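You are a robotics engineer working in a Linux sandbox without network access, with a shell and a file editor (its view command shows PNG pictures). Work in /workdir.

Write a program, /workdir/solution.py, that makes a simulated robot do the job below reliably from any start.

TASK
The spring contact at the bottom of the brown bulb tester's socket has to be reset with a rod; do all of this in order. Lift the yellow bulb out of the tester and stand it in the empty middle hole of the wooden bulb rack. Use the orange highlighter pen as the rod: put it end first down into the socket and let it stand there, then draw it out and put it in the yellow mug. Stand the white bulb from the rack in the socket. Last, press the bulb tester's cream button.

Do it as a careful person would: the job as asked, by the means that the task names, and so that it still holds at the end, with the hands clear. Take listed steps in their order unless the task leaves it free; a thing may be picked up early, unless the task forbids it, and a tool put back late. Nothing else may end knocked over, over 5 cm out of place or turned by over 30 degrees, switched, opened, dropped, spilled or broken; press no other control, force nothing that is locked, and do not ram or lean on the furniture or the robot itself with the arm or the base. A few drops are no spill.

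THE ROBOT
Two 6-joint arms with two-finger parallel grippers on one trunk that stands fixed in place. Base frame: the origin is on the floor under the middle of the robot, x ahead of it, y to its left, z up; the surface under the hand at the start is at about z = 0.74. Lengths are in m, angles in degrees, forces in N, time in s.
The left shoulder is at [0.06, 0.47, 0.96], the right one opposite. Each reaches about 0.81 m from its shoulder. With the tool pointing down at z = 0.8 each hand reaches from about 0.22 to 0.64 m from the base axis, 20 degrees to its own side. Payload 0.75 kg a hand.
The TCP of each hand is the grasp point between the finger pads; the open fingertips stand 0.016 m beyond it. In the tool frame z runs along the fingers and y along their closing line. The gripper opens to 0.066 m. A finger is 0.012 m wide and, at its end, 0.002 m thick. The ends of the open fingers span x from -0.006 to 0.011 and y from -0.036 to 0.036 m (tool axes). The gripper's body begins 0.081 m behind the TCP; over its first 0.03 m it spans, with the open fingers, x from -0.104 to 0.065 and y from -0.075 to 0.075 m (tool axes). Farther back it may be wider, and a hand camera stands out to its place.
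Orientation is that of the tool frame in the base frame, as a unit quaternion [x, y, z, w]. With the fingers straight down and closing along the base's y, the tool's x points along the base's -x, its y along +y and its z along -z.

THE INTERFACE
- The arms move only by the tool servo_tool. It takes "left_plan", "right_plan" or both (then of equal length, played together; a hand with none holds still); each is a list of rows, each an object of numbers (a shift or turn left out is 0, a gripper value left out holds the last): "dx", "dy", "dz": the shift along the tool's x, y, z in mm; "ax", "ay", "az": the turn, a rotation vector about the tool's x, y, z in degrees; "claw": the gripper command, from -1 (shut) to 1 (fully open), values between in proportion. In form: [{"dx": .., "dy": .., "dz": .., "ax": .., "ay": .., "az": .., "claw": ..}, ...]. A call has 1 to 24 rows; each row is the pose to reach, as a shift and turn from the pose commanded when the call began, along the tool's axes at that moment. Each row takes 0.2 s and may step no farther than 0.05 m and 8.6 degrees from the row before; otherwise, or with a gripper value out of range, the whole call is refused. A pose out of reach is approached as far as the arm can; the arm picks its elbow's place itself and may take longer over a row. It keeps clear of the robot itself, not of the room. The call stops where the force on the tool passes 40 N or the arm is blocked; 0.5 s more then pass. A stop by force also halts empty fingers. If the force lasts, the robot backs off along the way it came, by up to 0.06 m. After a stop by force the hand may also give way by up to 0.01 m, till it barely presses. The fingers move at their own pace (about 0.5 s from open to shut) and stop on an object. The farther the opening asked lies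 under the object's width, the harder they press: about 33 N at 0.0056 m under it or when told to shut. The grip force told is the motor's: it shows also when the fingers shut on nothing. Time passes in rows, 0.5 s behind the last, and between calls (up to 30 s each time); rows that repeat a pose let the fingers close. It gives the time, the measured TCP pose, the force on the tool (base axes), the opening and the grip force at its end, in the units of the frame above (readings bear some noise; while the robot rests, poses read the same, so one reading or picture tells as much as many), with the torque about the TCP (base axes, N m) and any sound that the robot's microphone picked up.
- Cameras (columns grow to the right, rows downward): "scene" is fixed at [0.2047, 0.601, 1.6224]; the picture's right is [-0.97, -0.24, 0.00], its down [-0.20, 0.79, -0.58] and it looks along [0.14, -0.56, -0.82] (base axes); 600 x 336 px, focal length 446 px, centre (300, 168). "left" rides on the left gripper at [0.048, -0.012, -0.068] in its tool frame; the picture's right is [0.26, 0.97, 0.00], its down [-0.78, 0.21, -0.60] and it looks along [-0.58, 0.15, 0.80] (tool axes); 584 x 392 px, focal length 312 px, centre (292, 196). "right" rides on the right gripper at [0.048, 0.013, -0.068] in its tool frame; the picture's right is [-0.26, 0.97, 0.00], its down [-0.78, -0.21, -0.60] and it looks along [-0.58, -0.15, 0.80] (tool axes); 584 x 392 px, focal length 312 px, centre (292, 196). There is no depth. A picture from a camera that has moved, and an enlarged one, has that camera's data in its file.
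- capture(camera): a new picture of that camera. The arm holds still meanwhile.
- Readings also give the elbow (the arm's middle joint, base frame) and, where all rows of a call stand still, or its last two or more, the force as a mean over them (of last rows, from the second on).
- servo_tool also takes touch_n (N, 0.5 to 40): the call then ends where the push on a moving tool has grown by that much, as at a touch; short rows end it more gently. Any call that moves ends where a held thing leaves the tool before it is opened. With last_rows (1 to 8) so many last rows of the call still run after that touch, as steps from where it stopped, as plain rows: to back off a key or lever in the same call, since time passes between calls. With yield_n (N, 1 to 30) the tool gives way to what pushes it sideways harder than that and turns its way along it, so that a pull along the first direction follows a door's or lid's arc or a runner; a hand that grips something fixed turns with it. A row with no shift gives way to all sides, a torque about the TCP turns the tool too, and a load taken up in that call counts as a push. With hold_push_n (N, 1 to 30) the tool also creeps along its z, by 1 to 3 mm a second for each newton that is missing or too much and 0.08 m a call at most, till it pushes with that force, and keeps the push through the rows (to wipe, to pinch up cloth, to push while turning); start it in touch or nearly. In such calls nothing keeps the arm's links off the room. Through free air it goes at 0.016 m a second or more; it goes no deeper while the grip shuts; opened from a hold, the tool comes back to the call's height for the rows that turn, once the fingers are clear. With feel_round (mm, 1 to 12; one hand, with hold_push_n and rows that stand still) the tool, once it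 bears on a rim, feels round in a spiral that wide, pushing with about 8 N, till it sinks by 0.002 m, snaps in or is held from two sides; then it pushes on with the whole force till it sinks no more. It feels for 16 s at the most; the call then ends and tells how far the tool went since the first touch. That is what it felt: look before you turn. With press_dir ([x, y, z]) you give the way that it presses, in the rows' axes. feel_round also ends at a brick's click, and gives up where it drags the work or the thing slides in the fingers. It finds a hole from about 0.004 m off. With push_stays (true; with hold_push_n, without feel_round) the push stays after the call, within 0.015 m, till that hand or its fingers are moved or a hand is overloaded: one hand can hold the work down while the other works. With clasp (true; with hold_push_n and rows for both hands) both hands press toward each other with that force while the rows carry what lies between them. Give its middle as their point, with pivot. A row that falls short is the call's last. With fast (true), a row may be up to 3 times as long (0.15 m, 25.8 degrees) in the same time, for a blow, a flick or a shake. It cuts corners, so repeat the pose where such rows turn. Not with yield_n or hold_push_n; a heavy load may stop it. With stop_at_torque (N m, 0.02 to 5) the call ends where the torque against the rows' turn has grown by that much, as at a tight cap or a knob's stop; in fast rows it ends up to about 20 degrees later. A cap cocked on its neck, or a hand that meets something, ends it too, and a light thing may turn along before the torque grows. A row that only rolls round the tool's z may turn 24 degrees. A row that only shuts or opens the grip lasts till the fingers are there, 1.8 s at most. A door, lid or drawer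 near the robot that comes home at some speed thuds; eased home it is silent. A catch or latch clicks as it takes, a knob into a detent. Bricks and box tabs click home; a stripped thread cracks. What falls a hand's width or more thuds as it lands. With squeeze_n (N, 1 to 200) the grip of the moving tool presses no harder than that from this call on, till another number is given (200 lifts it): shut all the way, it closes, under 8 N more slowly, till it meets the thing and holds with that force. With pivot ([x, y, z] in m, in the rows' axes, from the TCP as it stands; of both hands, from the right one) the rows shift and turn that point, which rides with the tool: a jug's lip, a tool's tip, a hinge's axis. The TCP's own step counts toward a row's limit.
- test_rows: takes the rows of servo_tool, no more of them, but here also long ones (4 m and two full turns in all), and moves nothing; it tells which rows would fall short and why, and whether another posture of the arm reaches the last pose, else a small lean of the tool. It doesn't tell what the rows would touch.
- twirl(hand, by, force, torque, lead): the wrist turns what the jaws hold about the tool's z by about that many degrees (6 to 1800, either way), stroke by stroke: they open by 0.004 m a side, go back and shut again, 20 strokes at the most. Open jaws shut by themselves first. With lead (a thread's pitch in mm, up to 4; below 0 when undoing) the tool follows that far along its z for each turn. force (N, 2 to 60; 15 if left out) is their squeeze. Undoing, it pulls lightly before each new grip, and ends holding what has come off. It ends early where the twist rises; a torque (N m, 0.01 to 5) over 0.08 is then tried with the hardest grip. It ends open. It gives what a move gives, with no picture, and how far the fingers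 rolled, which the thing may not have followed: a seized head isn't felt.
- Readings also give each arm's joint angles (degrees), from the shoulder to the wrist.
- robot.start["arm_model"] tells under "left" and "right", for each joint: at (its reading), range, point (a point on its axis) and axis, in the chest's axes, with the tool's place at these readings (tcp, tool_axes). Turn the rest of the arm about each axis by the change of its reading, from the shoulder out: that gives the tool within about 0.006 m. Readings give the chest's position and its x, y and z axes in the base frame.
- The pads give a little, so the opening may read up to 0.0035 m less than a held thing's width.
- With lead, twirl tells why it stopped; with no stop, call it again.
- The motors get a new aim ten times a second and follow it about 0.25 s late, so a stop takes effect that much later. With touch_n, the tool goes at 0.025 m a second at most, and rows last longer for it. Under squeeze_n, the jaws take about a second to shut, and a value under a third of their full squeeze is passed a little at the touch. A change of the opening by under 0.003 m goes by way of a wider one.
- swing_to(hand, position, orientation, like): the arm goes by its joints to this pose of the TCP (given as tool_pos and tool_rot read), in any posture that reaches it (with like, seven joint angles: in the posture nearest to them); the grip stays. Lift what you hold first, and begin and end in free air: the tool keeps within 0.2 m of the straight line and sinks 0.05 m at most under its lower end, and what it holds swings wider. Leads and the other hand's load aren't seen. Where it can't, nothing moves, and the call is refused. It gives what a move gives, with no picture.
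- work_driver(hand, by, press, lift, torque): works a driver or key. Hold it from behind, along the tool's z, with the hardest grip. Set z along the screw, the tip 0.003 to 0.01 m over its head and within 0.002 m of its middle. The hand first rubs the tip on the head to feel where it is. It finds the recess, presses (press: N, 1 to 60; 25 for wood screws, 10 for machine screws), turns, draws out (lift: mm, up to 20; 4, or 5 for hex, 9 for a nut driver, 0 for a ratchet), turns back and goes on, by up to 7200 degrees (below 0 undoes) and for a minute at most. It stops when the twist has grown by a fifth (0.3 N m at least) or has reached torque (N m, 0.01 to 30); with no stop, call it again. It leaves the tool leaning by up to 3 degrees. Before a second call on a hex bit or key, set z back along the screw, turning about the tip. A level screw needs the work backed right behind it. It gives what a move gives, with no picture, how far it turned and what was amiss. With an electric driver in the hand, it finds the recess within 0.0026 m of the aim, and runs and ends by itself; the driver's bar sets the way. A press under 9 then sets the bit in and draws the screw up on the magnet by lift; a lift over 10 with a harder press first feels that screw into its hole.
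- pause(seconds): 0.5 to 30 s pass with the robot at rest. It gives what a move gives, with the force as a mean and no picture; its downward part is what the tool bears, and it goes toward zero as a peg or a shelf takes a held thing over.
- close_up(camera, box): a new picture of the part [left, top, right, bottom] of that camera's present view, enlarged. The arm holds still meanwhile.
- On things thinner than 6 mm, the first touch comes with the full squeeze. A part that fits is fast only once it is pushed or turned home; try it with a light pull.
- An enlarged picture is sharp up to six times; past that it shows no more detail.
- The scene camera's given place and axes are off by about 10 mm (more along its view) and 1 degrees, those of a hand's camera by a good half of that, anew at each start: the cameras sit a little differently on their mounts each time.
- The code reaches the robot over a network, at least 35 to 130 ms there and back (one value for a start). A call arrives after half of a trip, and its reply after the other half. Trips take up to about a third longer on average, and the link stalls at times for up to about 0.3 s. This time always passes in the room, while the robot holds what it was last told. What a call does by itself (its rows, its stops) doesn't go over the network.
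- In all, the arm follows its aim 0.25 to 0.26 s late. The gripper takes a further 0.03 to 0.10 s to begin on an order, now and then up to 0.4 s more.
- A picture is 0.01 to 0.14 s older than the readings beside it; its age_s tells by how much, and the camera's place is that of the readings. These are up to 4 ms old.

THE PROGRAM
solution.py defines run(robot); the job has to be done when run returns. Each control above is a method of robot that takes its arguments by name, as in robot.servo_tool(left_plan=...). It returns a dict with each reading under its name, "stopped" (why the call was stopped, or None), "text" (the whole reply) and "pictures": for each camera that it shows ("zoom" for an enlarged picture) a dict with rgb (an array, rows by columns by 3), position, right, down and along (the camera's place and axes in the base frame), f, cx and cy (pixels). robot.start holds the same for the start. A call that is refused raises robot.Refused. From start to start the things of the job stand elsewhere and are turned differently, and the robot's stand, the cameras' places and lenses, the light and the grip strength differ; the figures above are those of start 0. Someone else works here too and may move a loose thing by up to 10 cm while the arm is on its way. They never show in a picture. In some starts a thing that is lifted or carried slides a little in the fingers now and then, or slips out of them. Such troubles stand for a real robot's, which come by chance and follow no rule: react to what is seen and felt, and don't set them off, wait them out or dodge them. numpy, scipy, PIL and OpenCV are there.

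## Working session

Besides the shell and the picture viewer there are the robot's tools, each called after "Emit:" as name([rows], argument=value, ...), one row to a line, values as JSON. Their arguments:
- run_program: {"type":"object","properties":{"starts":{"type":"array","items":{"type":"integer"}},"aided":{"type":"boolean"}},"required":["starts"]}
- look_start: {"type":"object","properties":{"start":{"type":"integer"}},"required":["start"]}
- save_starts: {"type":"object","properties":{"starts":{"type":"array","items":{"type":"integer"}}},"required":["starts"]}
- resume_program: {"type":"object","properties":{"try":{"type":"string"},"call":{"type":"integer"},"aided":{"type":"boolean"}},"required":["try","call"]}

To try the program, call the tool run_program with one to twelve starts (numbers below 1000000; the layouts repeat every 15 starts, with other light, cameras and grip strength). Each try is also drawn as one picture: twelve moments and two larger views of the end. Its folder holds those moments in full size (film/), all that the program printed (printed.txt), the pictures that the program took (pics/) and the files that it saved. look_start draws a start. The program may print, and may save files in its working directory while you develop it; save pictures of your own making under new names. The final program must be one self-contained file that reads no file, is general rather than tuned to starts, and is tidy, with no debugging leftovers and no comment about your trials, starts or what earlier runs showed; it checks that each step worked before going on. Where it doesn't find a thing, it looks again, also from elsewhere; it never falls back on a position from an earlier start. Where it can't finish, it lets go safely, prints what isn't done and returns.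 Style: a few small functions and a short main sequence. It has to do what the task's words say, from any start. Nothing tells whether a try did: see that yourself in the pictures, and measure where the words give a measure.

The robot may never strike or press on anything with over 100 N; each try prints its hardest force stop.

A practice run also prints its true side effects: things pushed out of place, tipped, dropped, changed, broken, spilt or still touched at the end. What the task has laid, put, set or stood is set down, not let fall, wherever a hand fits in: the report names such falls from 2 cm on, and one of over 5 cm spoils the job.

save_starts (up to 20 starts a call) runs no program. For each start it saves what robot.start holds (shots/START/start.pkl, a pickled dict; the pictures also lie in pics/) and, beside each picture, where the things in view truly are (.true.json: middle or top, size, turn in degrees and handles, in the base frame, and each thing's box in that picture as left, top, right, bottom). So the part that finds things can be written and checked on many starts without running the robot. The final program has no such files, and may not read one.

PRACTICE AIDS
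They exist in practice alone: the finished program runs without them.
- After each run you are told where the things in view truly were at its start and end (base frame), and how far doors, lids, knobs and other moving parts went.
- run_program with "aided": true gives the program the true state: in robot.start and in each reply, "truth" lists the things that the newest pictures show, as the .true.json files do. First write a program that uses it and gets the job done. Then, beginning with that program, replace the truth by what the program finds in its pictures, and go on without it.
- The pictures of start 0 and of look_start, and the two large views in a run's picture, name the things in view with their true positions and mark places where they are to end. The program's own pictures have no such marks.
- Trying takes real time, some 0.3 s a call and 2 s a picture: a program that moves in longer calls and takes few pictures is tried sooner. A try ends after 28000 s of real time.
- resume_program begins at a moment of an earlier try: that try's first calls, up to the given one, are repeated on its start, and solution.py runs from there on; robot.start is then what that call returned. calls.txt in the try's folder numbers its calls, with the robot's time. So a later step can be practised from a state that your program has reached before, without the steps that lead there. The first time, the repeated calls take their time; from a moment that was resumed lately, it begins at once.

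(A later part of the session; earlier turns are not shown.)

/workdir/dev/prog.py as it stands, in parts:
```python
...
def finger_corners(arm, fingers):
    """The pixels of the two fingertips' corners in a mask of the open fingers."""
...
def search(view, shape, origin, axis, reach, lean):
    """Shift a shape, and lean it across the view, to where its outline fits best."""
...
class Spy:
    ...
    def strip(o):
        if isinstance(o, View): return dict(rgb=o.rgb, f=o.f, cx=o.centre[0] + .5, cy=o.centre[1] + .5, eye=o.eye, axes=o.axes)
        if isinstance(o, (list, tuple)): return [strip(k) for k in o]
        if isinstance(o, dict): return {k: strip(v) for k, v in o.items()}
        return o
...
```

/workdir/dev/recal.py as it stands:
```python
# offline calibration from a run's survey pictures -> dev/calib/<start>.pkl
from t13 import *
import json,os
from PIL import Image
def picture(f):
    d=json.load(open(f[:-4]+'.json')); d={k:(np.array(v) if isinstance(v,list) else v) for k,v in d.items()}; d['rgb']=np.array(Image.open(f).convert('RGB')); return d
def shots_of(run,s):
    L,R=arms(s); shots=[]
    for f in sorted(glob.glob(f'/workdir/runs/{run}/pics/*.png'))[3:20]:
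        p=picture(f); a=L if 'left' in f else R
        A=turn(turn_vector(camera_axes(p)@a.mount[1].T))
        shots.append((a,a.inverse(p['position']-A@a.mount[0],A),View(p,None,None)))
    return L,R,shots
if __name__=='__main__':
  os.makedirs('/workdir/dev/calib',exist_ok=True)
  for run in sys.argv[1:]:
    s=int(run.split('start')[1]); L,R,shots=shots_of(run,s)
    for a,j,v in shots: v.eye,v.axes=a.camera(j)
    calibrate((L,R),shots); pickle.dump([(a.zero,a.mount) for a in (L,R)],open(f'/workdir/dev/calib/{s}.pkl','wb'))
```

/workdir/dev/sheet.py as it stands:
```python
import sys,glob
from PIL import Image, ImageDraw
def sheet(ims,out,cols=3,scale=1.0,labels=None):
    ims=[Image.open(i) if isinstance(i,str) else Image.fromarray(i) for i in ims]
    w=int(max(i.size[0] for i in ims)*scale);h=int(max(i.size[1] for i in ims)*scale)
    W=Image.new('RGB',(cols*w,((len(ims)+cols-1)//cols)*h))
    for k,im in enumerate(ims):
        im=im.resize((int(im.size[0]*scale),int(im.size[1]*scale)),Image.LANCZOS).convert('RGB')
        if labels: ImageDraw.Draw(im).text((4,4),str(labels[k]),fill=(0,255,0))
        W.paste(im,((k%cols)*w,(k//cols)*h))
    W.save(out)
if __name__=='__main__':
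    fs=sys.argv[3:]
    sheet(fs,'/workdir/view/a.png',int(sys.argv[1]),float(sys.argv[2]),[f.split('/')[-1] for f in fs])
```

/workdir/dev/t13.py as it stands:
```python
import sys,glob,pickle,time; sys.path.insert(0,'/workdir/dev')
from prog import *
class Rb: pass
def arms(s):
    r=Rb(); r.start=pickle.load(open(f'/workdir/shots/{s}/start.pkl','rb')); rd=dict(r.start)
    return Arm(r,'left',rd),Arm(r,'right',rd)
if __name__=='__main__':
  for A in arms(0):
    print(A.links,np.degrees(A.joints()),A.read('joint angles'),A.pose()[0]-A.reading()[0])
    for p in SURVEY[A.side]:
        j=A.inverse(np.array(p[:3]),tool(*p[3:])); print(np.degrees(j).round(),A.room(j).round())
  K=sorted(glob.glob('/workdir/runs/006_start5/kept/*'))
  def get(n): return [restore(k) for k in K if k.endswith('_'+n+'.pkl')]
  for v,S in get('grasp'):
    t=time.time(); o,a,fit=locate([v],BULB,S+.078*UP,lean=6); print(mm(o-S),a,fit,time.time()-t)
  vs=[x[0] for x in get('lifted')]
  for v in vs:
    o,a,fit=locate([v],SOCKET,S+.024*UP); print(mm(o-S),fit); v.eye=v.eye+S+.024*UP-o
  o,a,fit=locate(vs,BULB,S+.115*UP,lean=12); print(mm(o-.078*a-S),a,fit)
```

Emit:
run_program(starts=[1,14,8,10,5,9,13,11], aided=true)

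```text
start 1: the program ran to its end; ended at 575 s after 317 calls; force stops 0; side effects: none; picture: runs/016_start1/film.png
truly, at the start (base frame, m): yellow light bulb middle [0.68, 0.15, 0.849], turned -90.0 degrees; bulb rack middle cup top [0.5, -0.05, 0.75], turned -90.0 degrees; highlighter middle [0.299, -0.061, 0.748], turned 165.0 degrees; bulb tester socket top [0.68, 0.15, 0.795], turned -90.0 degrees; mug middle [0.284, 0.157, 0.787], turned 98.0 degrees; white light bulb middle [0.5, 0.025, 0.804], turned -90.0 degrees; bulb tester test button middle [0.62, 0.11, 0.793], slid to -0.0 (shut 0.0, open 0.003); blue light bulb middle [0.5, -0.125, 0.804], turned -90.0 degrees; D battery middle [0.485, 0.225, 0.759], turned -90.0 degrees; teal nine volt battery middle [0.485, 0.145, 0.752], turned -90.0 degrees; rechargeable AA battery middle [0.475, 0.295, 0.751], turned -90.0 degrees; battery tray middle [0.51, 0.215, 0.75], turned -90.0 degrees; AA battery middle [0.52, 0.145, 0.751], turned -90.0 degrees; C battery middle [0.535, 0.225, 0.756], turned -90.0 degrees; rechargeable AA battery middle [0.498, 0.295, 0.751], turned -90.0 degrees; AA battery middle [0.542, 0.145, 0.751], turned -90.0 degrees
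truly, at the end (base frame, m): yellow light bulb middle [0.501, -0.051, 0.804], turned -92.0 degrees; bulb rack middle cup top [0.501, -0.05, 0.75], turned -90.0 degrees; highlighter middle [0.286, 0.139, 0.808], turned 7.0 degrees; bulb tester socket top [0.68, 0.15, 0.795], turned -90.0 degrees; mug middle [0.284, 0.157, 0.787], turned 98.0 degrees; white light bulb middle [0.68, 0.149, 0.849], turned -48.0 degrees; bulb tester test button middle [0.62, 0.11, 0.793], slid to -0.0 (shut 0.0, open 0.003); battery tester test button middle [0.487, 0.372, 0.771], slid to -0.0 (shut 0.0, open 0.003); video tape middle [0.505, -0.395, 0.777], turned -93.0 degrees; rechargeable AA battery middle [0.475, 0.295, 0.751], turned -90.0 degrees; video tape middle [0.505, -0.395, 0.752], turned -88.0 degrees; battery tester plus contact middle [0.543, 0.367, 0.78], slid to -0.0 (shut 0.0, open 0.001); battery tester sliding contact middle [0.543, 0.438, 0.783], slid to 0.0 (shut 0.0, open 0.02); battery tester middle [0.515, 0.4, 0.758], turned -90.0 degrees; rechargeable AA battery middle [0.498, 0.295, 0.751], turned -90.0 degrees; D battery middle [0.485, 0.225, 0.759], turned -90.0 degrees
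truly, parts that move: bulb tester test button slides from 0 (shut) to 3 (open) mm: -0 at the start, -0 to 3 on the way, -0 at the end; battery tester test button slides from 0 (shut) to 3 (open) mm: -0 at the start, -0 to -0 on the way, -0 at the end; battery tester plus contact slides from 0 (shut) to 1 (open) mm: -0 at the start, -0 to -0 on the way, -0 at the end; battery tester sliding contact slides from 0 (shut) to 20 (open) mm: 0 at the start, 0 to 0 on the way, 0 at the end; computer tower disc tray slides from 0 (shut) to 140 (open) mm: 0 at the start, 0 to 0 on the way, 0 at the end; tape rewinder lid turns from 0 (shut) to 100 (open) degrees: -0 at the start, -0 to -0 on the way, -0 at the end; battery charger start button slides from 0 (shut) to 3 (open) mm: -0 at the start, -0 to -0 on the way, -0 at the end; smoke alarm battery door turns from 0 (shut) to 100 (open) degrees: -0 at the start, -0 to -0 on the way, -0 at the end

start 14: the program ran to its end; ended at 258 s after 160 calls; force stops 0; side effects: highlighter is still touched; picture: runs/016_start14/film.png
truly, at the start (base frame, m): yellow light bulb middle [0.68, 0.15, 0.849], turned -90.0 degrees; bulb rack middle cup top [0.5, -0.05, 0.75], turned -90.0 degrees; highlighter middle [0.314, -0.023, 0.748], turned 135.0 degrees; bulb tester socket top [0.68, 0.15, 0.795], turned -90.0 degrees; mug middle [0.271, 0.176, 0.787], turned -86.0 degrees; white light bulb middle [0.5, 0.025, 0.804], turned -90.0 degrees; bulb tester test button middle [0.62, 0.11, 0.793], slid to -0.0 (shut 0.0, open 0.003); blue light bulb middle [0.5, -0.125, 0.804], turned -90.0 degrees; bulb rack middle [0.5, -0.05, 0.753], turned -90.0 degrees; tape rewinder lid middle [0.654, -0.09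, 0.811], turned to -0.0 degrees (shut 0.0, open 100.0); D battery middle [0.485, 0.225, 0.759], turned -90.0 degrees; teal nine volt battery middle [0.485, 0.145, 0.752], turned -90.0 degrees; rechargeable AA battery middle [0.475, 0.295, 0.751], turned -90.0 degrees; AA battery middle [0.52, 0.145, 0.751], turned -90.0 degrees; tape rewinder middle [0.655, -0.09, 0.774], turned -90.0 degrees; battery tray middle [0.51, 0.215, 0.75], turned -90.0 degrees
truly, at the end (base frame, m): yellow light bulb middle [0.502, -0.05, 0.804], turned -84.0 degrees; highlighter middle [0.315, -0.022, 0.784], turned 135.0 degrees; bulb tester socket top [0.68, 0.15, 0.795], turned -90.0 degrees; mug middle [0.271, 0.176, 0.787], turned -86.0 degrees; white light bulb middle [0.501, 0.025, 0.804], turned -90.0 degrees; bulb tester test button middle [0.62, 0.11, 0.793], slid to -0.0 (shut 0.0, open 0.003); bulb rack middle [0.501, -0.05, 0.753], turned -90.0 degrees; blue light bulb middle [0.501, -0.125, 0.804], turned -90.0 degrees; teal nine volt battery middle [0.485, 0.145, 0.752], turned -90.0 degrees; AA battery middle [0.52, 0.145, 0.751], turned -90.0 degrees; AA battery middle [0.542, 0.145, 0.751], turned -90.0 degrees; D battery middle [0.485, 0.225, 0.759], turned -90.0 degrees; battery tray middle [0.51, 0.215, 0.75], turned -90.0 degrees; C battery middle [0.535, 0.225, 0.756], turned -90.0 degrees; tape rewinder lid middle [0.654, -0.09, 0.811], turned to -0.0 degrees (shut 0.0, open 100.0); tape rewinder middle [0.655, -0.09, 0.774], turned -90.0 degrees
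truly, parts that move: bulb tester test button slides from 0 (shut) to 3 (open) mm: -0 at the start, -0 to -0 on the way, -0 at the end; tape rewinder lid turns from 0 (shut) to 100 (open) degrees: -0 at the start, -0 to -0 on the way, -0 at the end; battery tester test button slides from 0 (shut) to 3 (open) mm: -0 at the start, -0 to -0 on the way, -0 at the end; battery tester plus contact slides from 0 (shut) to 1 (open) mm: -0 at the start, -0 to -0 on the way, -0 at the end; battery tester sliding contact slides from 0 (shut) to 20 (open) mm: 0 at the start, 0 to 0 on the way, 0 at the end; battery charger start button slides from 0 (shut) to 3 (open) mm: -0 at the start, -0 to -0 on the way, -0 at the end; bulk tape eraser erase button slides from 0 (shut) to 3 (open) mm: -0 at the start, -0 to -0 on the way, -0 at the end; battery charger lid turns from 0 (shut) to 100 (open) degrees: -0 at the start, -0 to -0 on the way, -0 at the end
CRASH AttributeError("'list' object has no attribute 'origin'")

start 8: the program ran to its end; ended at 573 s after 320 calls; force stops 0; side effects: none; picture: runs/016_start8/film.png
truly, at the start (base frame, m): yellow light bulb middle [0.68, 0.15, 0.849], turned -90.0 degrees; bulb rack middle cup top [0.5, -0.05, 0.75], turned -90.0 degrees; highlighter middle [0.227, 0.054, 0.748], turned -72.0 degrees; bulb tester socket top [0.68, 0.15, 0.795], turned -90.0 degrees; mug middle [0.336, 0.215, 0.787], turned 40.0 degrees; white light bulb middle [0.5, 0.025, 0.804], turned -90.0 degrees; bulb tester test button middle [0.62, 0.11, 0.793], slid to -0.0 (shut 0.0, open 0.003); blue light bulb middle [0.5, -0.125, 0.804], turned -90.0 degrees; bulb rack middle [0.5, -0.05, 0.753], turned -90.0 degrees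; tape rewinder lid middle [0.654, -0.09, 0.811], turned to -0.0 degrees (shut 0.0, open 100.0); teal nine volt battery middle [0.485, 0.145, 0.752], turned -90.0 degrees; tape rewinder middle [0.655, -0.09, 0.774], turned -90.0 degrees; AA battery middle [0.52, 0.145, 0.751], turned -90.0 degrees; AA battery middle [0.542, 0.145, 0.751], turned -90.0 degrees; video tape middle [0.505, -0.395, 0.777], turned -93.0 degrees; D battery middle [0.485, 0.225, 0.759], turned -90.0 degrees
truly, at the end (base frame, m): yellow light bulb middle [0.499, -0.05, 0.804], turned -90.0 degrees; bulb rack middle cup top [0.499, -0.05, 0.75], turned -90.0 degrees; highlighter middle [0.322, 0.203, 0.808], turned 46.0 degrees; bulb tester socket top [0.68, 0.15, 0.795], turned -90.0 degrees; mug middle [0.336, 0.215, 0.787], turned 40.0 degrees; white light bulb middle [0.68, 0.15, 0.849], turned -43.0 degrees; bulb tester test button middle [0.62, 0.11, 0.793], slid to -0.0 (shut 0.0, open 0.003); smoke alarm battery door middle [0.301, -0.55, 0.777], turned to -0.0 degrees (shut 0.0, open 100.0); battery tester test button middle [0.487, 0.372, 0.771], slid to -0.0 (shut 0.0, open 0.003); video tape middle [0.505, -0.395, 0.777], turned -93.0 degrees; smoke alarm middle [0.3, -0.55, 0.756], turned -90.0 degrees; rechargeable AA battery middle [0.475, 0.295, 0.751], turned -90.0 degrees; battery tester plus contact middle [0.543, 0.367, 0.78], slid to -0.0 (shut 0.0, open 0.001); video tape middle [0.505, -0.395, 0.752], turned -88.0 degrees; battery tester sliding contact middle [0.543, 0.438, 0.783], slid to 0.0 (shut 0.0, open 0.02); rechargeable AA battery middle [0.498, 0.295, 0.751], turned -90.0 degrees
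truly, parts that move: bulb tester test button slides from 0 (shut) to 3 (open) mm: -0 at the start, -0 to 2.8 on the way, -0 at the end; tape rewinder lid turns from 0 (shut) to 100 (open) degrees: -0 at the start, -0 to -0 on the way, -0 at the end; battery tester test button slides from 0 (shut) to 3 (open) mm: -0 at the start, -0 to -0 on the way, -0 at the end; battery tester plus contact slides from 0 (shut) to 1 (open) mm: -0 at the start, -0 to -0 on the way, -0 at the end; battery tester sliding contact slides from 0 (shut) to 20 (open) mm: 0 at the start, 0 to 0 on the way, 0 at the end; battery charger start button slides from 0 (shut) to 3 (open) mm: -0 at the start, -0 to -0 on the way, -0 at the end; smoke alarm battery door turns from 0 (shut) to 100 (open) degrees: -0 at the start, -0 to -0 on the way, -0 at the end; battery charger lid turns from 0 (shut) to 100 (open) degrees: -0 at the start, -0 to -0 on the way, -0 at the end

start 10: the program ran to its end; ended at 559 s after 317 calls; force stops 0; side effects: none; picture: runs/016_start10/film.png
truly, at the start (base frame, m): yellow light bulb middle [0.68, 0.15, 0.849], turned -90.0 degrees; bulb rack middle cup top [0.5, -0.05, 0.75], turned -90.0 degrees; highlighter middle [0.37, -0.09, 0.748], turned 167.0 degrees; bulb tester socket top [0.68, 0.15, 0.795], turned -90.0 degrees; mug middle [0.282, 0.224, 0.787], turned -169.0 degrees; white light bulb middle [0.5, 0.025, 0.804], turned -90.0 degrees; bulb tester test button middle [0.62, 0.11, 0.793], slid to -0.0 (shut 0.0, open 0.003); blue light bulb middle [0.5, -0.125, 0.804], turned -90.0 degrees; bulb rack middle [0.5, -0.05, 0.753], turned -90.0 degrees; teal nine volt battery middle [0.485, 0.145, 0.752], turned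 -90.0 degrees; D battery middle [0.485, 0.225, 0.759], turned -90.0 degrees; AA battery middle [0.52, 0.145, 0.751], turned -90.0 degrees; tape rewinder lid middle [0.654, -0.09, 0.811], turned to -0.0 degrees (shut 0.0, open 100.0); battery tray middle [0.51, 0.215, 0.75], turned -90.0 degrees; rechargeable AA battery middle [0.475, 0.295, 0.751], turned -90.0 degrees; C battery middle [0.535, 0.225, 0.756], turned -90.0 degrees
truly, at the end (base frame, m): yellow light bulb middle [0.501, -0.051, 0.804], turned -97.0 degrees; bulb rack middle cup top [0.501, -0.051, 0.75], turned -90.0 degrees; bulb tester socket top [0.68, 0.15, 0.795], turned -90.0 degrees; mug middle [0.282, 0.224, 0.787], turned -169.0 degrees; white light bulb middle [0.68, 0.15, 0.849], turned -49.0 degrees; bulb tester test button middle [0.62, 0.11, 0.793], slid to -0.0 (shut 0.0, open 0.003); smoke alarm battery door middle [0.301, -0.55, 0.777], turned to -0.0 degrees (shut 0.0, open 100.0); video tape middle [0.505, -0.395, 0.777], turned -93.0 degrees; smoke alarm middle [0.3, -0.55, 0.756], turned -90.0 degrees; video tape middle [0.505, -0.395, 0.752], turned -88.0 degrees; rechargeable AA battery middle [0.475, 0.295, 0.751], turned -90.0 degrees; battery tester plus contact middle [0.543, 0.367, 0.78], slid to -0.0 (shut 0.0, open 0.001); battery tester middle [0.515, 0.4, 0.758], turned -90.0 degrees; rechargeable AA battery middle [0.498, 0.295, 0.751], turned -90.0 degrees; D battery middle [0.485, 0.225, 0.759], turned -90.0 degrees; bulk tape eraser erase button middle [0.572, -0.435, 0.778], slid to -0.0 (shut 0.0, open 0.003)
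truly, parts that move: bulb tester test button slides from 0 (shut) to 3 (open) mm: -0 at the start, -0 to 3 on the way, -0 at the end; tape rewinder lid turns from 0 (shut) to 100 (open) degrees: -0 at the start, -0 to -0 on the way, -0 at the end; battery tester test button slides from 0 (shut) to 3 (open) mm: -0 at the start, -0 to -0 on the way, -0 at the end; battery tester plus contact slides from 0 (shut) to 1 (open) mm: -0 at the start, -0 to -0 on the way, -0 at the end; battery tester sliding contact slides from 0 (shut) to 20 (open) mm: 0 at the start, 0 to 0 on the way, 0 at the end; battery charger start button slides from 0 (shut) to 3 (open) mm: -0 at the start, -0 to -0 on the way, -0 at the end; smoke alarm battery door turns from 0 (shut) to 100 (open) degrees: -0 at the start, -0 to -0 on the way, -0 at the end; battery charger lid turns from 0 (shut) to 100 (open) degrees: -0 at the start, -0 to -0 on the way, -0 at the end

start 5: the program ran to its end; ended at 552 s after 318 calls; force stops 0; side effects: none; picture: runs/016_start5/film.png
truly, at the start (base frame, m): yellow light bulb middle [0.68, 0.2, 0.849], turned -90.0 degrees; bulb rack middle cup top [0.5, 0.0, 0.75], turned -90.0 degrees; highlighter middle [0.306, 0.024, 0.748], turned -142.0 degrees; bulb tester socket top [0.68, 0.2, 0.795], turned -90.0 degrees; mug middle [0.312, 0.22, 0.787], turned 95.0 degrees; white light bulb middle [0.5, 0.075, 0.804], turned -90.0 degrees; bulb tester test button middle [0.62, 0.16, 0.793], slid to -0.0 (shut 0.0, open 0.003); blue light bulb middle [0.5, -0.075, 0.804], turned -90.0 degrees; bulb rack middle [0.5, 0.0, 0.753], turned -90.0 degrees; D battery middle [0.485, 0.275, 0.759], turned -90.0 degrees; rechargeable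 AA battery middle [0.475, 0.345, 0.751], turned -90.0 degrees; teal nine volt battery middle [0.485, 0.195, 0.752], turned -90.0 degrees; battery tester test button middle [0.487, 0.422, 0.771], slid to -0.0 (shut 0.0, open 0.003); rechargeable AA battery middle [0.498, 0.345, 0.751], turned -90.0 degrees; battery tray middle [0.51, 0.265, 0.75], turned -90.0 degrees; C battery middle [0.535, 0.275, 0.756], turned -90.0 degrees
truly, at the end (base frame, m): yellow light bulb middle [0.499, 0.001, 0.804], turned -88.0 degrees; bulb rack middle cup top [0.499, 0.001, 0.75], turned -90.0 degrees; highlighter middle [0.315, 0.203, 0.808], turned -139.0 degrees; bulb tester socket top [0.68, 0.2, 0.795], turned -90.0 degrees; mug middle [0.312, 0.22, 0.787], turned 95.0 degrees; white light bulb middle [0.681, 0.199, 0.849], turned -42.0 degrees; bulb tester test button middle [0.62, 0.16, 0.793], slid to -0.0 (shut 0.0, open 0.003); smoke alarm battery door middle [0.301, -0.5, 0.777], turned to -0.0 degrees (shut 0.0, open 100.0); smoke alarm middle [0.3, -0.5, 0.756], turned -90.0 degrees; video tape middle [0.505, -0.345, 0.777], turned -93.0 degrees; battery tester test button middle [0.487, 0.422, 0.771], slid to -0.0 (shut 0.0, open 0.003); rechargeable AA battery middle [0.475, 0.345, 0.751], turned -90.0 degrees; video tape middle [0.505, -0.345, 0.752], turned -88.0 degrees; D battery middle [0.485, 0.275, 0.759], turned -90.0 degrees; label roll middle [0.49, -0.485, 0.754], turned -90.0 degrees; rechargeable AA battery middle [0.498, 0.345, 0.751], turned -90.0 degrees
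truly, parts that move: bulb tester test button slides from 0 (shut) to 3 (open) mm: -0 at the start, -0 to 2.9 on the way, -0 at the end; battery tester test button slides from 0 (shut) to 3 (open) mm: -0 at the start, -0 to -0 on the way, -0 at the end; battery tester plus contact slides from 0 (shut) to 1 (open) mm: -0 at the start, -0 to -0 on the way, -0 at the end; tape rewinder lid turns from 0 (shut) to 100 (open) degrees: -0 at the start, -0 to -0 on the way, -0 at the end; smoke alarm battery door turns from 0 (shut) to 100 (open) degrees: -0 at the start, -0 to -0 on the way, -0 at the end; battery charger start button slides from 0 (shut) to 3 (open) mm: -0 at the start, -0 to -0 on the way, -0 at the end; bulk tape eraser erase button slides from 0 (shut) to 3 (open) mm: -0 at the start, -0 to -0 on the way, -0 at the end; battery tester sliding contact slides from 0 (shut) to 20 (open) mm: 0 at the start, 0 to 0 on the way, 0 at the end

start 9: the program ran to its end; ended at 597 s after 325 calls; force stops 0; side effects: none; picture: runs/016_start9/film.png
truly, at the start (base frame, m): yellow light bulb middle [0.68, 0.15, 0.849], turned -90.0 degrees; bulb rack middle cup top [0.5, -0.05, 0.75], turned -90.0 degrees; highlighter middle [0.284, 0.067, 0.748], turned -180.0 degrees; bulb tester socket top [0.68, 0.15, 0.795], turned -90.0 degrees; mug middle [0.331, 0.19, 0.787], turned 92.0 degrees; white light bulb middle [0.5, 0.025, 0.804], turned -90.0 degrees; bulb tester test button middle [0.62, 0.11, 0.793], slid to -0.0 (shut 0.0, open 0.003); D battery middle [0.485, 0.225, 0.759], turned -90.0 degrees; rechargeable AA battery middle [0.475, 0.295, 0.751], turned -90.0 degrees; teal nine volt battery middle [0.485, 0.145, 0.752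], turned -90.0 degrees; rechargeable AA battery middle [0.498, 0.295, 0.751], turned -90.0 degrees; blue light bulb middle [0.5, -0.125, 0.804], turned -90.0 degrees; battery tester test button middle [0.487, 0.372, 0.771], slid to -0.0 (shut 0.0, open 0.003); battery tray middle [0.51, 0.215, 0.75], turned -90.0 degrees; C battery middle [0.535, 0.225, 0.756], turned -90.0 degrees; rechargeable AA battery middle [0.521, 0.295, 0.751], turned -90.0 degrees
truly, at the end (base frame, m): yellow light bulb middle [0.502, -0.05, 0.804], turned -89.0 degrees; highlighter middle [0.331, 0.172, 0.808], turned 3.0 degrees; bulb tester socket top [0.68, 0.15, 0.795], turned -90.0 degrees; mug middle [0.331, 0.19, 0.787], turned 92.0 degrees; white light bulb middle [0.68, 0.15, 0.849], turned -36.0 degrees; bulb tester test button middle [0.62, 0.11, 0.793], slid to -0.0 (shut 0.0, open 0.003); video tape middle [0.505, -0.395, 0.777], turned -93.0 degrees; battery tester test button middle [0.487, 0.372, 0.771], slid to -0.0 (shut 0.0, open 0.003); video tape middle [0.505, -0.395, 0.752], turned -88.0 degrees; rechargeable AA battery middle [0.475, 0.295, 0.751], turned -90.0 degrees; battery tester plus contact middle [0.543, 0.367, 0.78], slid to -0.0 (shut 0.0, open 0.001); battery tester sliding contact middle [0.543, 0.438, 0.783], slid to 0.0 (shut 0.0, open 0.02); battery tester middle [0.515, 0.4, 0.758], turned -90.0 degrees; rechargeable AA battery middle [0.498, 0.295, 0.751], turned -90.0 degrees; D battery middle [0.485, 0.225, 0.759], turned -90.0 degrees; bulk tape eraser erase button middle [0.572, -0.435, 0.778], slid to -0.0 (shut 0.0, open 0.003)
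truly, parts that move: bulb tester test button slides from 0 (shut) to 3 (open) mm: -0 at the start, -0 to 2.5 on the way, -0 at the end; battery tester test button slides from 0 (shut) to 3 (open) mm: -0 at the start, -0 to -0 on the way, -0 at the end; battery tester plus contact slides from 0 (shut) to 1 (open) mm: -0 at the start, -0 to -0 on the way, -0 at the end; battery tester sliding contact slides from 0 (shut) to 20 (open) mm: 0 at the start, 0 to 0 on the way, 0 at the end; computer tower disc tray slides from 0 (shut) to 140 (open) mm: 0 at the start, 0 to 0 on the way, 0 at the end; tape rewinder lid turns from 0 (shut) to 100 (open) degrees: -0 at the start, -0 to -0 on the way, -0 at the end; battery charger start button slides from 0 (shut) to 3 (open) mm: -0 at the start, -0 to -0 on the way, -0 at the end; battery charger lid turns from 0 (shut) to 100 (open) degrees: -0 at the start, -0 to -0 on the way, -0 at the end

start 13: the program ran to its end; ended at 604 s after 336 calls; force stops 0; side effects: none; picture: runs/016_start13/film.png
truly, at the start (base frame, m): yellow light bulb middle [0.68, 0.15, 0.849], turned -90.0 degrees; bulb rack middle cup top [0.5, -0.05, 0.75], turned -90.0 degrees; highlighter middle [0.387, 0.032, 0.748], turned 106.0 degrees; bulb tester socket top [0.68, 0.15, 0.795], turned -90.0 degrees; mug middle [0.257, 0.198, 0.787], turned 149.0 degrees; white light bulb middle [0.5, 0.025, 0.804], turned -90.0 degrees; bulb tester test button middle [0.62, 0.11, 0.793], slid to -0.0 (shut 0.0, open 0.003); D battery middle [0.485, 0.225, 0.759], turned -90.0 degrees; rechargeable AA battery middle [0.475, 0.295, 0.751], turned -90.0 degrees; teal nine volt battery middle [0.485, 0.145, 0.752], turned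 -90.0 degrees; rechargeable AA battery middle [0.498, 0.295, 0.751], turned -90.0 degrees; battery tester test button middle [0.487, 0.372, 0.771], slid to -0.0 (shut 0.0, open 0.003); battery tray middle [0.51, 0.215, 0.75], turned -90.0 degrees; C battery middle [0.535, 0.225, 0.756], turned -90.0 degrees; rechargeable AA battery middle [0.521, 0.295, 0.751], turned -90.0 degrees; AA battery middle [0.52, 0.145, 0.751], turned -90.0 degrees
truly, at the end (base frame, m): yellow light bulb middle [0.501, -0.052, 0.804], turned -88.0 degrees; bulb rack middle cup top [0.501, -0.052, 0.75], turned -90.0 degrees; highlighter middle [0.272, 0.188, 0.808], turned -114.0 degrees; bulb tester socket top [0.68, 0.15, 0.795], turned -90.0 degrees; mug middle [0.257, 0.198, 0.787], turned 149.0 degrees; white light bulb middle [0.68, 0.149, 0.849], turned -49.0 degrees; bulb tester test button middle [0.62, 0.11, 0.793], slid to -0.0 (shut 0.0, open 0.003); smoke alarm battery door middle [0.301, -0.55, 0.777], turned to -0.0 degrees (shut 0.0, open 100.0); video tape middle [0.505, -0.395, 0.777], turned -93.0 degrees; smoke alarm middle [0.3, -0.55, 0.756], turned -90.0 degrees; video tape middle [0.505, -0.395, 0.752], turned -88.0 degrees; rechargeable AA battery middle [0.475, 0.295, 0.751], turned -90.0 degrees; battery tester plus contact middle [0.543, 0.367, 0.78], slid to -0.0 (shut 0.0, open 0.001); battery tester middle [0.515, 0.4, 0.758], turned -90.0 degrees; rechargeable AA battery middle [0.498, 0.295, 0.751], turned -90.0 degrees; D battery middle [0.485, 0.225, 0.759], turned -90.0 degrees
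truly, parts that move: bulb tester test button slides from 0 (shut) to 3 (open) mm: -0 at the start, -0 to 3 on the way, -0 at the end; battery tester test button slides from 0 (shut) to 3 (open) mm: -0 at the start, -0 to -0 on the way, -0 at the end; battery tester plus contact slides from 0 (shut) to 1 (open) mm: -0 at the start, -0 to -0 on the way, -0 at the end; battery tester sliding contact slides from 0 (shut) to 20 (open) mm: 0 at the start, 0 to 0 on the way, 0 at the end; tape rewinder lid turns from 0 (shut) to 100 (open) degrees: -0 at the start, -0 to -0 on the way, -0 at the end; battery charger start button slides from 0 (shut) to 3 (open) mm: -0 at the start, -0 to -0 on the way, -0 at the end; smoke alarm battery door turns from 0 (shut) to 100 (open) degrees: -0 at the start, -0 to -0 on the way, -0 at the end; battery charger lid turns from 0 (shut) to 100 (open) degrees: -0 at the start, -0 to -0 on the way, -0 at the end

start 11: the program ran to its end; ended at 584 s after 328 calls; force stops 0; side effects: none; picture: runs/016_start11/film.png
truly, at the start (base frame, m): yellow light bulb middle [0.68, 0.15, 0.849], turned -90.0 degrees; bulb rack middle cup top [0.5, -0.05, 0.75], turned -90.0 degrees; highlighter middle [0.265, 0.001, 0.748], turned -148.0 degrees; bulb tester socket top [0.68, 0.15, 0.795], turned -90.0 degrees; mug middle [0.246, 0.29, 0.787], turned -34.0 degrees; white light bulb middle [0.5, 0.025, 0.804], turned -90.0 degrees; bulb tester test button middle [0.62, 0.11, 0.793], slid to -0.0 (shut 0.0, open 0.003); blue light bulb middle [0.5, -0.125, 0.804], turned -90.0 degrees; bulb rack middle [0.5, -0.05, 0.753], turned -90.0 degrees; D battery middle [0.485, 0.225, 0.759], turned -90.0 degrees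; tape rewinder lid middle [0.654, -0.09, 0.811], turned to -0.0 degrees (shut 0.0, open 100.0); teal nine volt battery middle [0.485, 0.145, 0.752], turned -90.0 degrees; rechargeable AA battery middle [0.475, 0.295, 0.751], turned -90.0 degrees; AA battery middle [0.52, 0.145, 0.751], turned -90.0 degrees; battery tray middle [0.51, 0.215, 0.75], turned -90.0 degrees; rechargeable AA battery middle [0.498, 0.295, 0.751], turned -90.0 degrees
truly, at the end (base frame, m): yellow light bulb middle [0.502, -0.052, 0.804], turned -91.0 degrees; bulb rack middle cup top [0.502, -0.052, 0.75], turned -90.0 degrees; highlighter middle [0.231, 0.3, 0.808], turned 26.0 degrees; bulb tester socket top [0.68, 0.15, 0.795], turned -90.0 degrees; mug middle [0.246, 0.29, 0.787], turned -34.0 degrees; white light bulb middle [0.68, 0.149, 0.849], turned -42.0 degrees; bulb tester test button middle [0.62, 0.11, 0.793], slid to -0.0 (shut 0.0, open 0.003); smoke alarm battery door middle [0.301, -0.55, 0.777], turned to -0.0 degrees (shut 0.0, open 100.0); video tape middle [0.505, -0.395, 0.777], turned -93.0 degrees; rechargeable AA battery middle [0.475, 0.295, 0.751], turned -90.0 degrees; smoke alarm middle [0.3, -0.55, 0.756], turned -90.0 degrees; video tape middle [0.505, -0.395, 0.752], turned -88.0 degrees; battery tester plus contact middle [0.543, 0.367, 0.78], slid to -0.0 (shut 0.0, open 0.001); battery tester middle [0.515, 0.4, 0.758], turned -90.0 degrees; rechargeable AA battery middle [0.498, 0.295, 0.751], turned -90.0 degrees; D battery middle [0.485, 0.225, 0.759], turned -90.0 degrees
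truly, parts that move: bulb tester test button slides from 0 (shut) to 3 (open) mm: -0 at the start, -0 to 2.3 on the way, -0 at the end; tape rewinder lid turns from 0 (shut) to 100 (open) degrees: -0 at the start, -0 to -0 on the way, -0 at the end; battery tester test button slides from 0 (shut) to 3 (open) mm: -0 at the start, -0 to -0 on the way, -0 at the end; battery tester plus contact slides from 0 (shut) to 1 (open) mm: -0 at the start, -0 to -0 on the way, -0 at the end; battery tester sliding contact slides from 0 (shut) to 20 (open) mm: 0 at the start, 0 to 0 on the way, 0 at the end; battery charger start button slides from 0 (shut) to 3 (open) mm: -0 at the start, -0 to -0 on the way, -0 at the end; battery charger lid turns from 0 (shut) to 100 (open) degrees: -0 at the start, -0 to -0 on the way, -0 at the end; computer tower disc tray slides from 0 (shut) to 140 (open) mm: 0 at the start, 0 to 0 on the way, 0 at the end
```

```bash
cd /workdir && cat > dev/ev.py <<'E'
# one line of events per run
import sys,re,glob
for d in sorted(sum([glob.glob('/workdir/runs/'+a+'*') for a in sys.argv[1:]],[])):
    out=[]; low={}
    for l in open(d+'/log.txt'):
        w=l.split()
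        if len(w)<2: continue
        n=w[0].strip('[]')
        if w[1]=='calibration': out.append(f"cal{int(w[3])/int(w[2]):.2f}/{float(w[4]):.1f}")
        elif w[1]=='GRIP': out.append('|'+n+w[2][0]+re.search(r'\d+\.\d|inf',l[6:]).group(0))
        elif w[1]=='watch': out.append('w'+str(round(float(re.search(r'\[(.*?)\]',l[6:]).group(1).split()[2]))))
        elif w[1]=='take': out.append('t')
        elif w[1]=='RESTS': out.append('ok' if w[-1]=='True' else 'NOTIN')
        elif w[1] in('JAM','RELAY','MOVED'): out.append(w[1]+n+(w[2][:3] if len(w)>2 else ''))
        elif w[1]=='STOPPED': out.append(('LOST' if 'left the tool' in l else 'STOP')+n)
        elif w[1]=='press' and w[-1]=='True': out.append('p'+w[2])
        elif w[1]=='in': out.append('m'+w[-1])
        elif w[1]=='spot' and float(w[-1])<.33: out.append(f'low{n}{w[2][0]}{w[-1]}')
        elif w[1]=='TEXT' and 'thud' in l: out.append('THUD'+n)
        elif 'Traceback' in l: out.append('CRASH')
    print(d.split('start')[1],' '.join(out))
E
python3 dev/ev.py 016; cat runs/016*/log.txt | grep TEXT | cut -d' ' -f2- | sed -E 's/[0-9.]+/N/g' | sort | uniq -c | sort -rn | head -8 | cut -c1-200
```

```text
1 cal0.84/0.5 |73y6.1 t w8 w28 w8 w-16 w-17 ok |143h7.7 t t t w23 w5 w-20 w-23 ok |197h4.1 t w11 w30 w7 m234 ok |243w3.5 t low263w0.27 w12 w21 w4 w-22 w-24 ok p0
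10 cal0.84/0.1 |75y6.2 t t t w12 w29 w6 w-14 w-15 ok |144h4.8 t t t MOVED158hig w25 w6 w-21 w-21 ok |199h4.3 t w11 w30 w7 m238 ok |243w3.6 t w10 w24 w6 w-22 w-23 ok p0
11 cal0.80/2.0 |73y5.6 t t w4 w28 w9 w-1 w-14 w-16 ok |153h3.9 t w28 w4 w-20 w-22 ok |205h4.0 t w9 w31 w6 m226 ok |253w3.4 t w9 w26 w5 w-21 w-23 ok p0
13 cal0.74/0.3 |75y5.9 t t t w6 w30 w5 w-13 w-17 ok |141h8.0 t MOVED154hig LOST154 |164h6.9 t w28 w4 w-19 w-22 ok |217h4.0 t w6 w30 w8 m237 ok |263w3.5 t t t low284w0.29 w15 w31 w8 low310w0.31 w-20 w-24 ok p0
14 cal0.72/0.4 |77y5.8 t t w7 w27 w9 w-16 w-16 ok |148h27.5 RELAY148rig t CRASH
5 cal0.68/21.5 |77y4.9 t t t w10 w29 w8 low127y0.32 w-15 w-16 ok |146h6.2 t w23 w6 w-21 w-22 ok |196h3.6 t t w10 w29 w9 m235 ok |242w3.1 t t w9 w23 w5 w-21 w-23 ok p0
8 cal0.80/0.8 |77y5.9 t t t w10 w31 w8 w-14 w-15 ok |146h4.9 t w30 w5 w-19 w-22 ok |198h4.0 t w12 w31 w6 m254 ok |243w3.6 t w12 w25 w6 w-22 w-24 ok p0
9 cal0.74/0.3 |75y6.0 t w4 w25 w8 w-4 w-14 w-16 ok |154h9.4 t w27 w6 w-21 w-22 ok |204h4.0 t w8 w27 w5 m219 ok |249w3.7 t low269w0.26 w10 w26 w6 low299w0.32 w-21 w-21 ok p0
     10 TEXT heard: click
```

View /workdir/runs/016_start10/film.png

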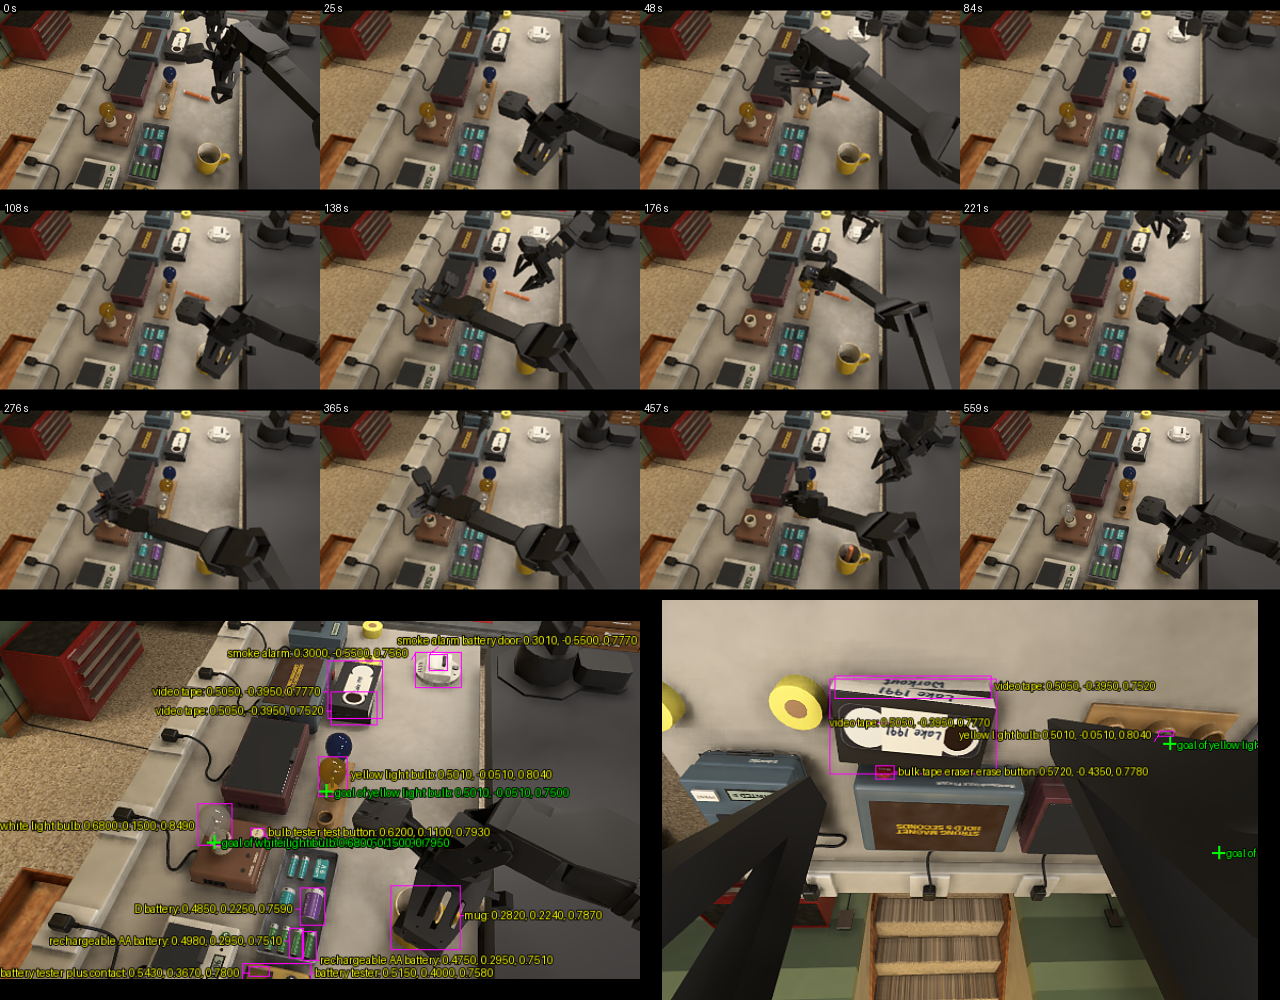

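```bash
cd /workdir && for s in 1 5 8 9 10 11 13; do echo -n "$s: "; grep -E "click|press 0 " runs/016_start$s/log.txt | sed -E 's/ +/ /g' | tr '\n' ' '; echo; done; grep -h "take miss" runs/016_start{10,13}/log.txt | sed -E 's/ +/ /g' | cut -d']' -f1,2 | tr '\n' ' '; python3 dev/sheet.py 4 0.7 runs/016_start1/shown/263_white?.png runs/016_start9/shown/269_white?.png runs/016_start13/shown/310_white?.png runs/016_start5/shown/127_yellow?.png
```

```text
1: [312] TEXT heard: click [312] press 0 [ 0.9 -0.5 3.2] [-0.9 0.6 1.2] True 
5: [313] TEXT heard: click [313] press 0 [ 1.1 -1.6 4.4] [-2.4 3.2 1.3] True 
8: [315] TEXT heard: click [315] press 0 [ 0.8 -0.6 3.8] [-1.6 2. -0.6] True 
9: [320] TEXT heard: click [320] press 0 [ 1.5 -0.3 3.7] [-8.9 7.5 2.4] True [321] TEXT heard: click 
10: [312] TEXT heard: click [312] press 0 [ 1.8 -0.8 3.8] [-11. 7.8 0.5] True [313] TEXT heard: click 
11: [323] TEXT heard: click [323] press 0 [ 0.2 -1.9 4.1] [ 0.1 -1.8 -0.8] True [324] TEXT heard: click 
13: [331] TEXT heard: click [331] press 0 [ 1. -1. 3.5] [ 13. -10.7 -0.4] True 
[85] take miss [ 1.3 -2.2 3.2 [86] take miss [ 1. -2.7 3.1 [87] take miss [ 1.5 -2.7 3.  [155] take miss [ 6.4 -2. 1.4 [156] take miss [ 6. -2.7 1.5 [157] take miss [ 5.9 -3.9 1.4 [209] take miss [ 1.7 -1. 0.9 [253] take miss [0.7 0. 1.3 [85] take miss [ 0.7 -2.5 1.3 [86] take miss [ 2.7 -2.5 1.8 [87] take miss [ 2.3 -2.7 1.4 [152] take miss [ 1.7 0.3 -1.7 [175] take miss [ 1.3 -0.1 -0.1 [227] take miss [-0.6 0.5 1.  [273] take miss [1.1 0.7 3.  [274] take miss [ 2.8 -0.5 3.2 [275] take miss [ 2.7 -0.5 2.8 
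```

View /workdir/view/a.png

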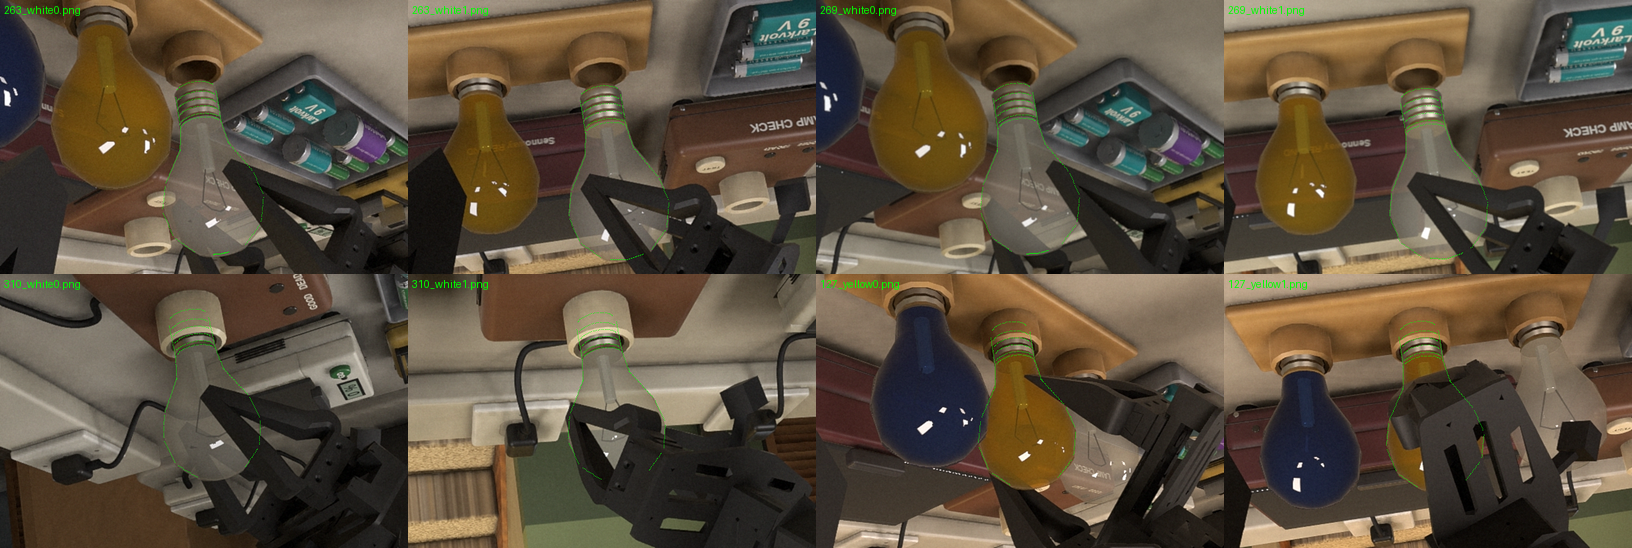

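```bash
cd /workdir/dev && cat > t36.py <<'E'
from recal import *
from sheet import sheet
ims=[]
for run in sys.argv[1:]:
    s=int(run.split('start')[1]); L,R,shots=shots_of(run,s)
    for arm in (L,R):
        grey = np.sort([v.rgb.mean(2) for a, _, v in shots if a is arm], axis=0)[-2:].mean(0)
        t,m = cv2.threshold(grey.astype(np.uint8), 0, 1, cv2.THRESH_BINARY_INV + cv2.THRESH_OTSU)
        v=shots[0 if arm is R else -1][2]; c=finger_corners(arm,m)*v.f+v.centre
        im=np.dstack([grey+60*m,grey,grey]).clip(0,255).astype(np.uint8)
        for p in c: cv2.circle(im,tuple(int(k) for k in p),5,(0,255,0))
        ims.append(im[40:260,100:500].copy())
sheet(ims,'/workdir/view/a.png',4,1)
E
python3 t36.py 016_start5 016_start11 016_start8 016_start9; grep -h calib ../runs/016_start{5,11}/log.txt
```

```text
[52] calibration 4309 2940 21.4568 [ 0.4 -0.5  0.2 -1.2 -2.8  3.6] [-1.  -0.2 -0.1  2.7 -2.4  2.7] [  5.8  -0.5 -13.9] [-4.6 -2.3 10.3]
[52] calibration 4036 3248 1.9733 [0.1 0.1 0.2 0.2 2.1 0.8] [-0.2 -0.  -0.   1.2  1.4 -1.4] [-2.7  0.2 -0.9] [ 8.4 -2.7 -2.9]
```

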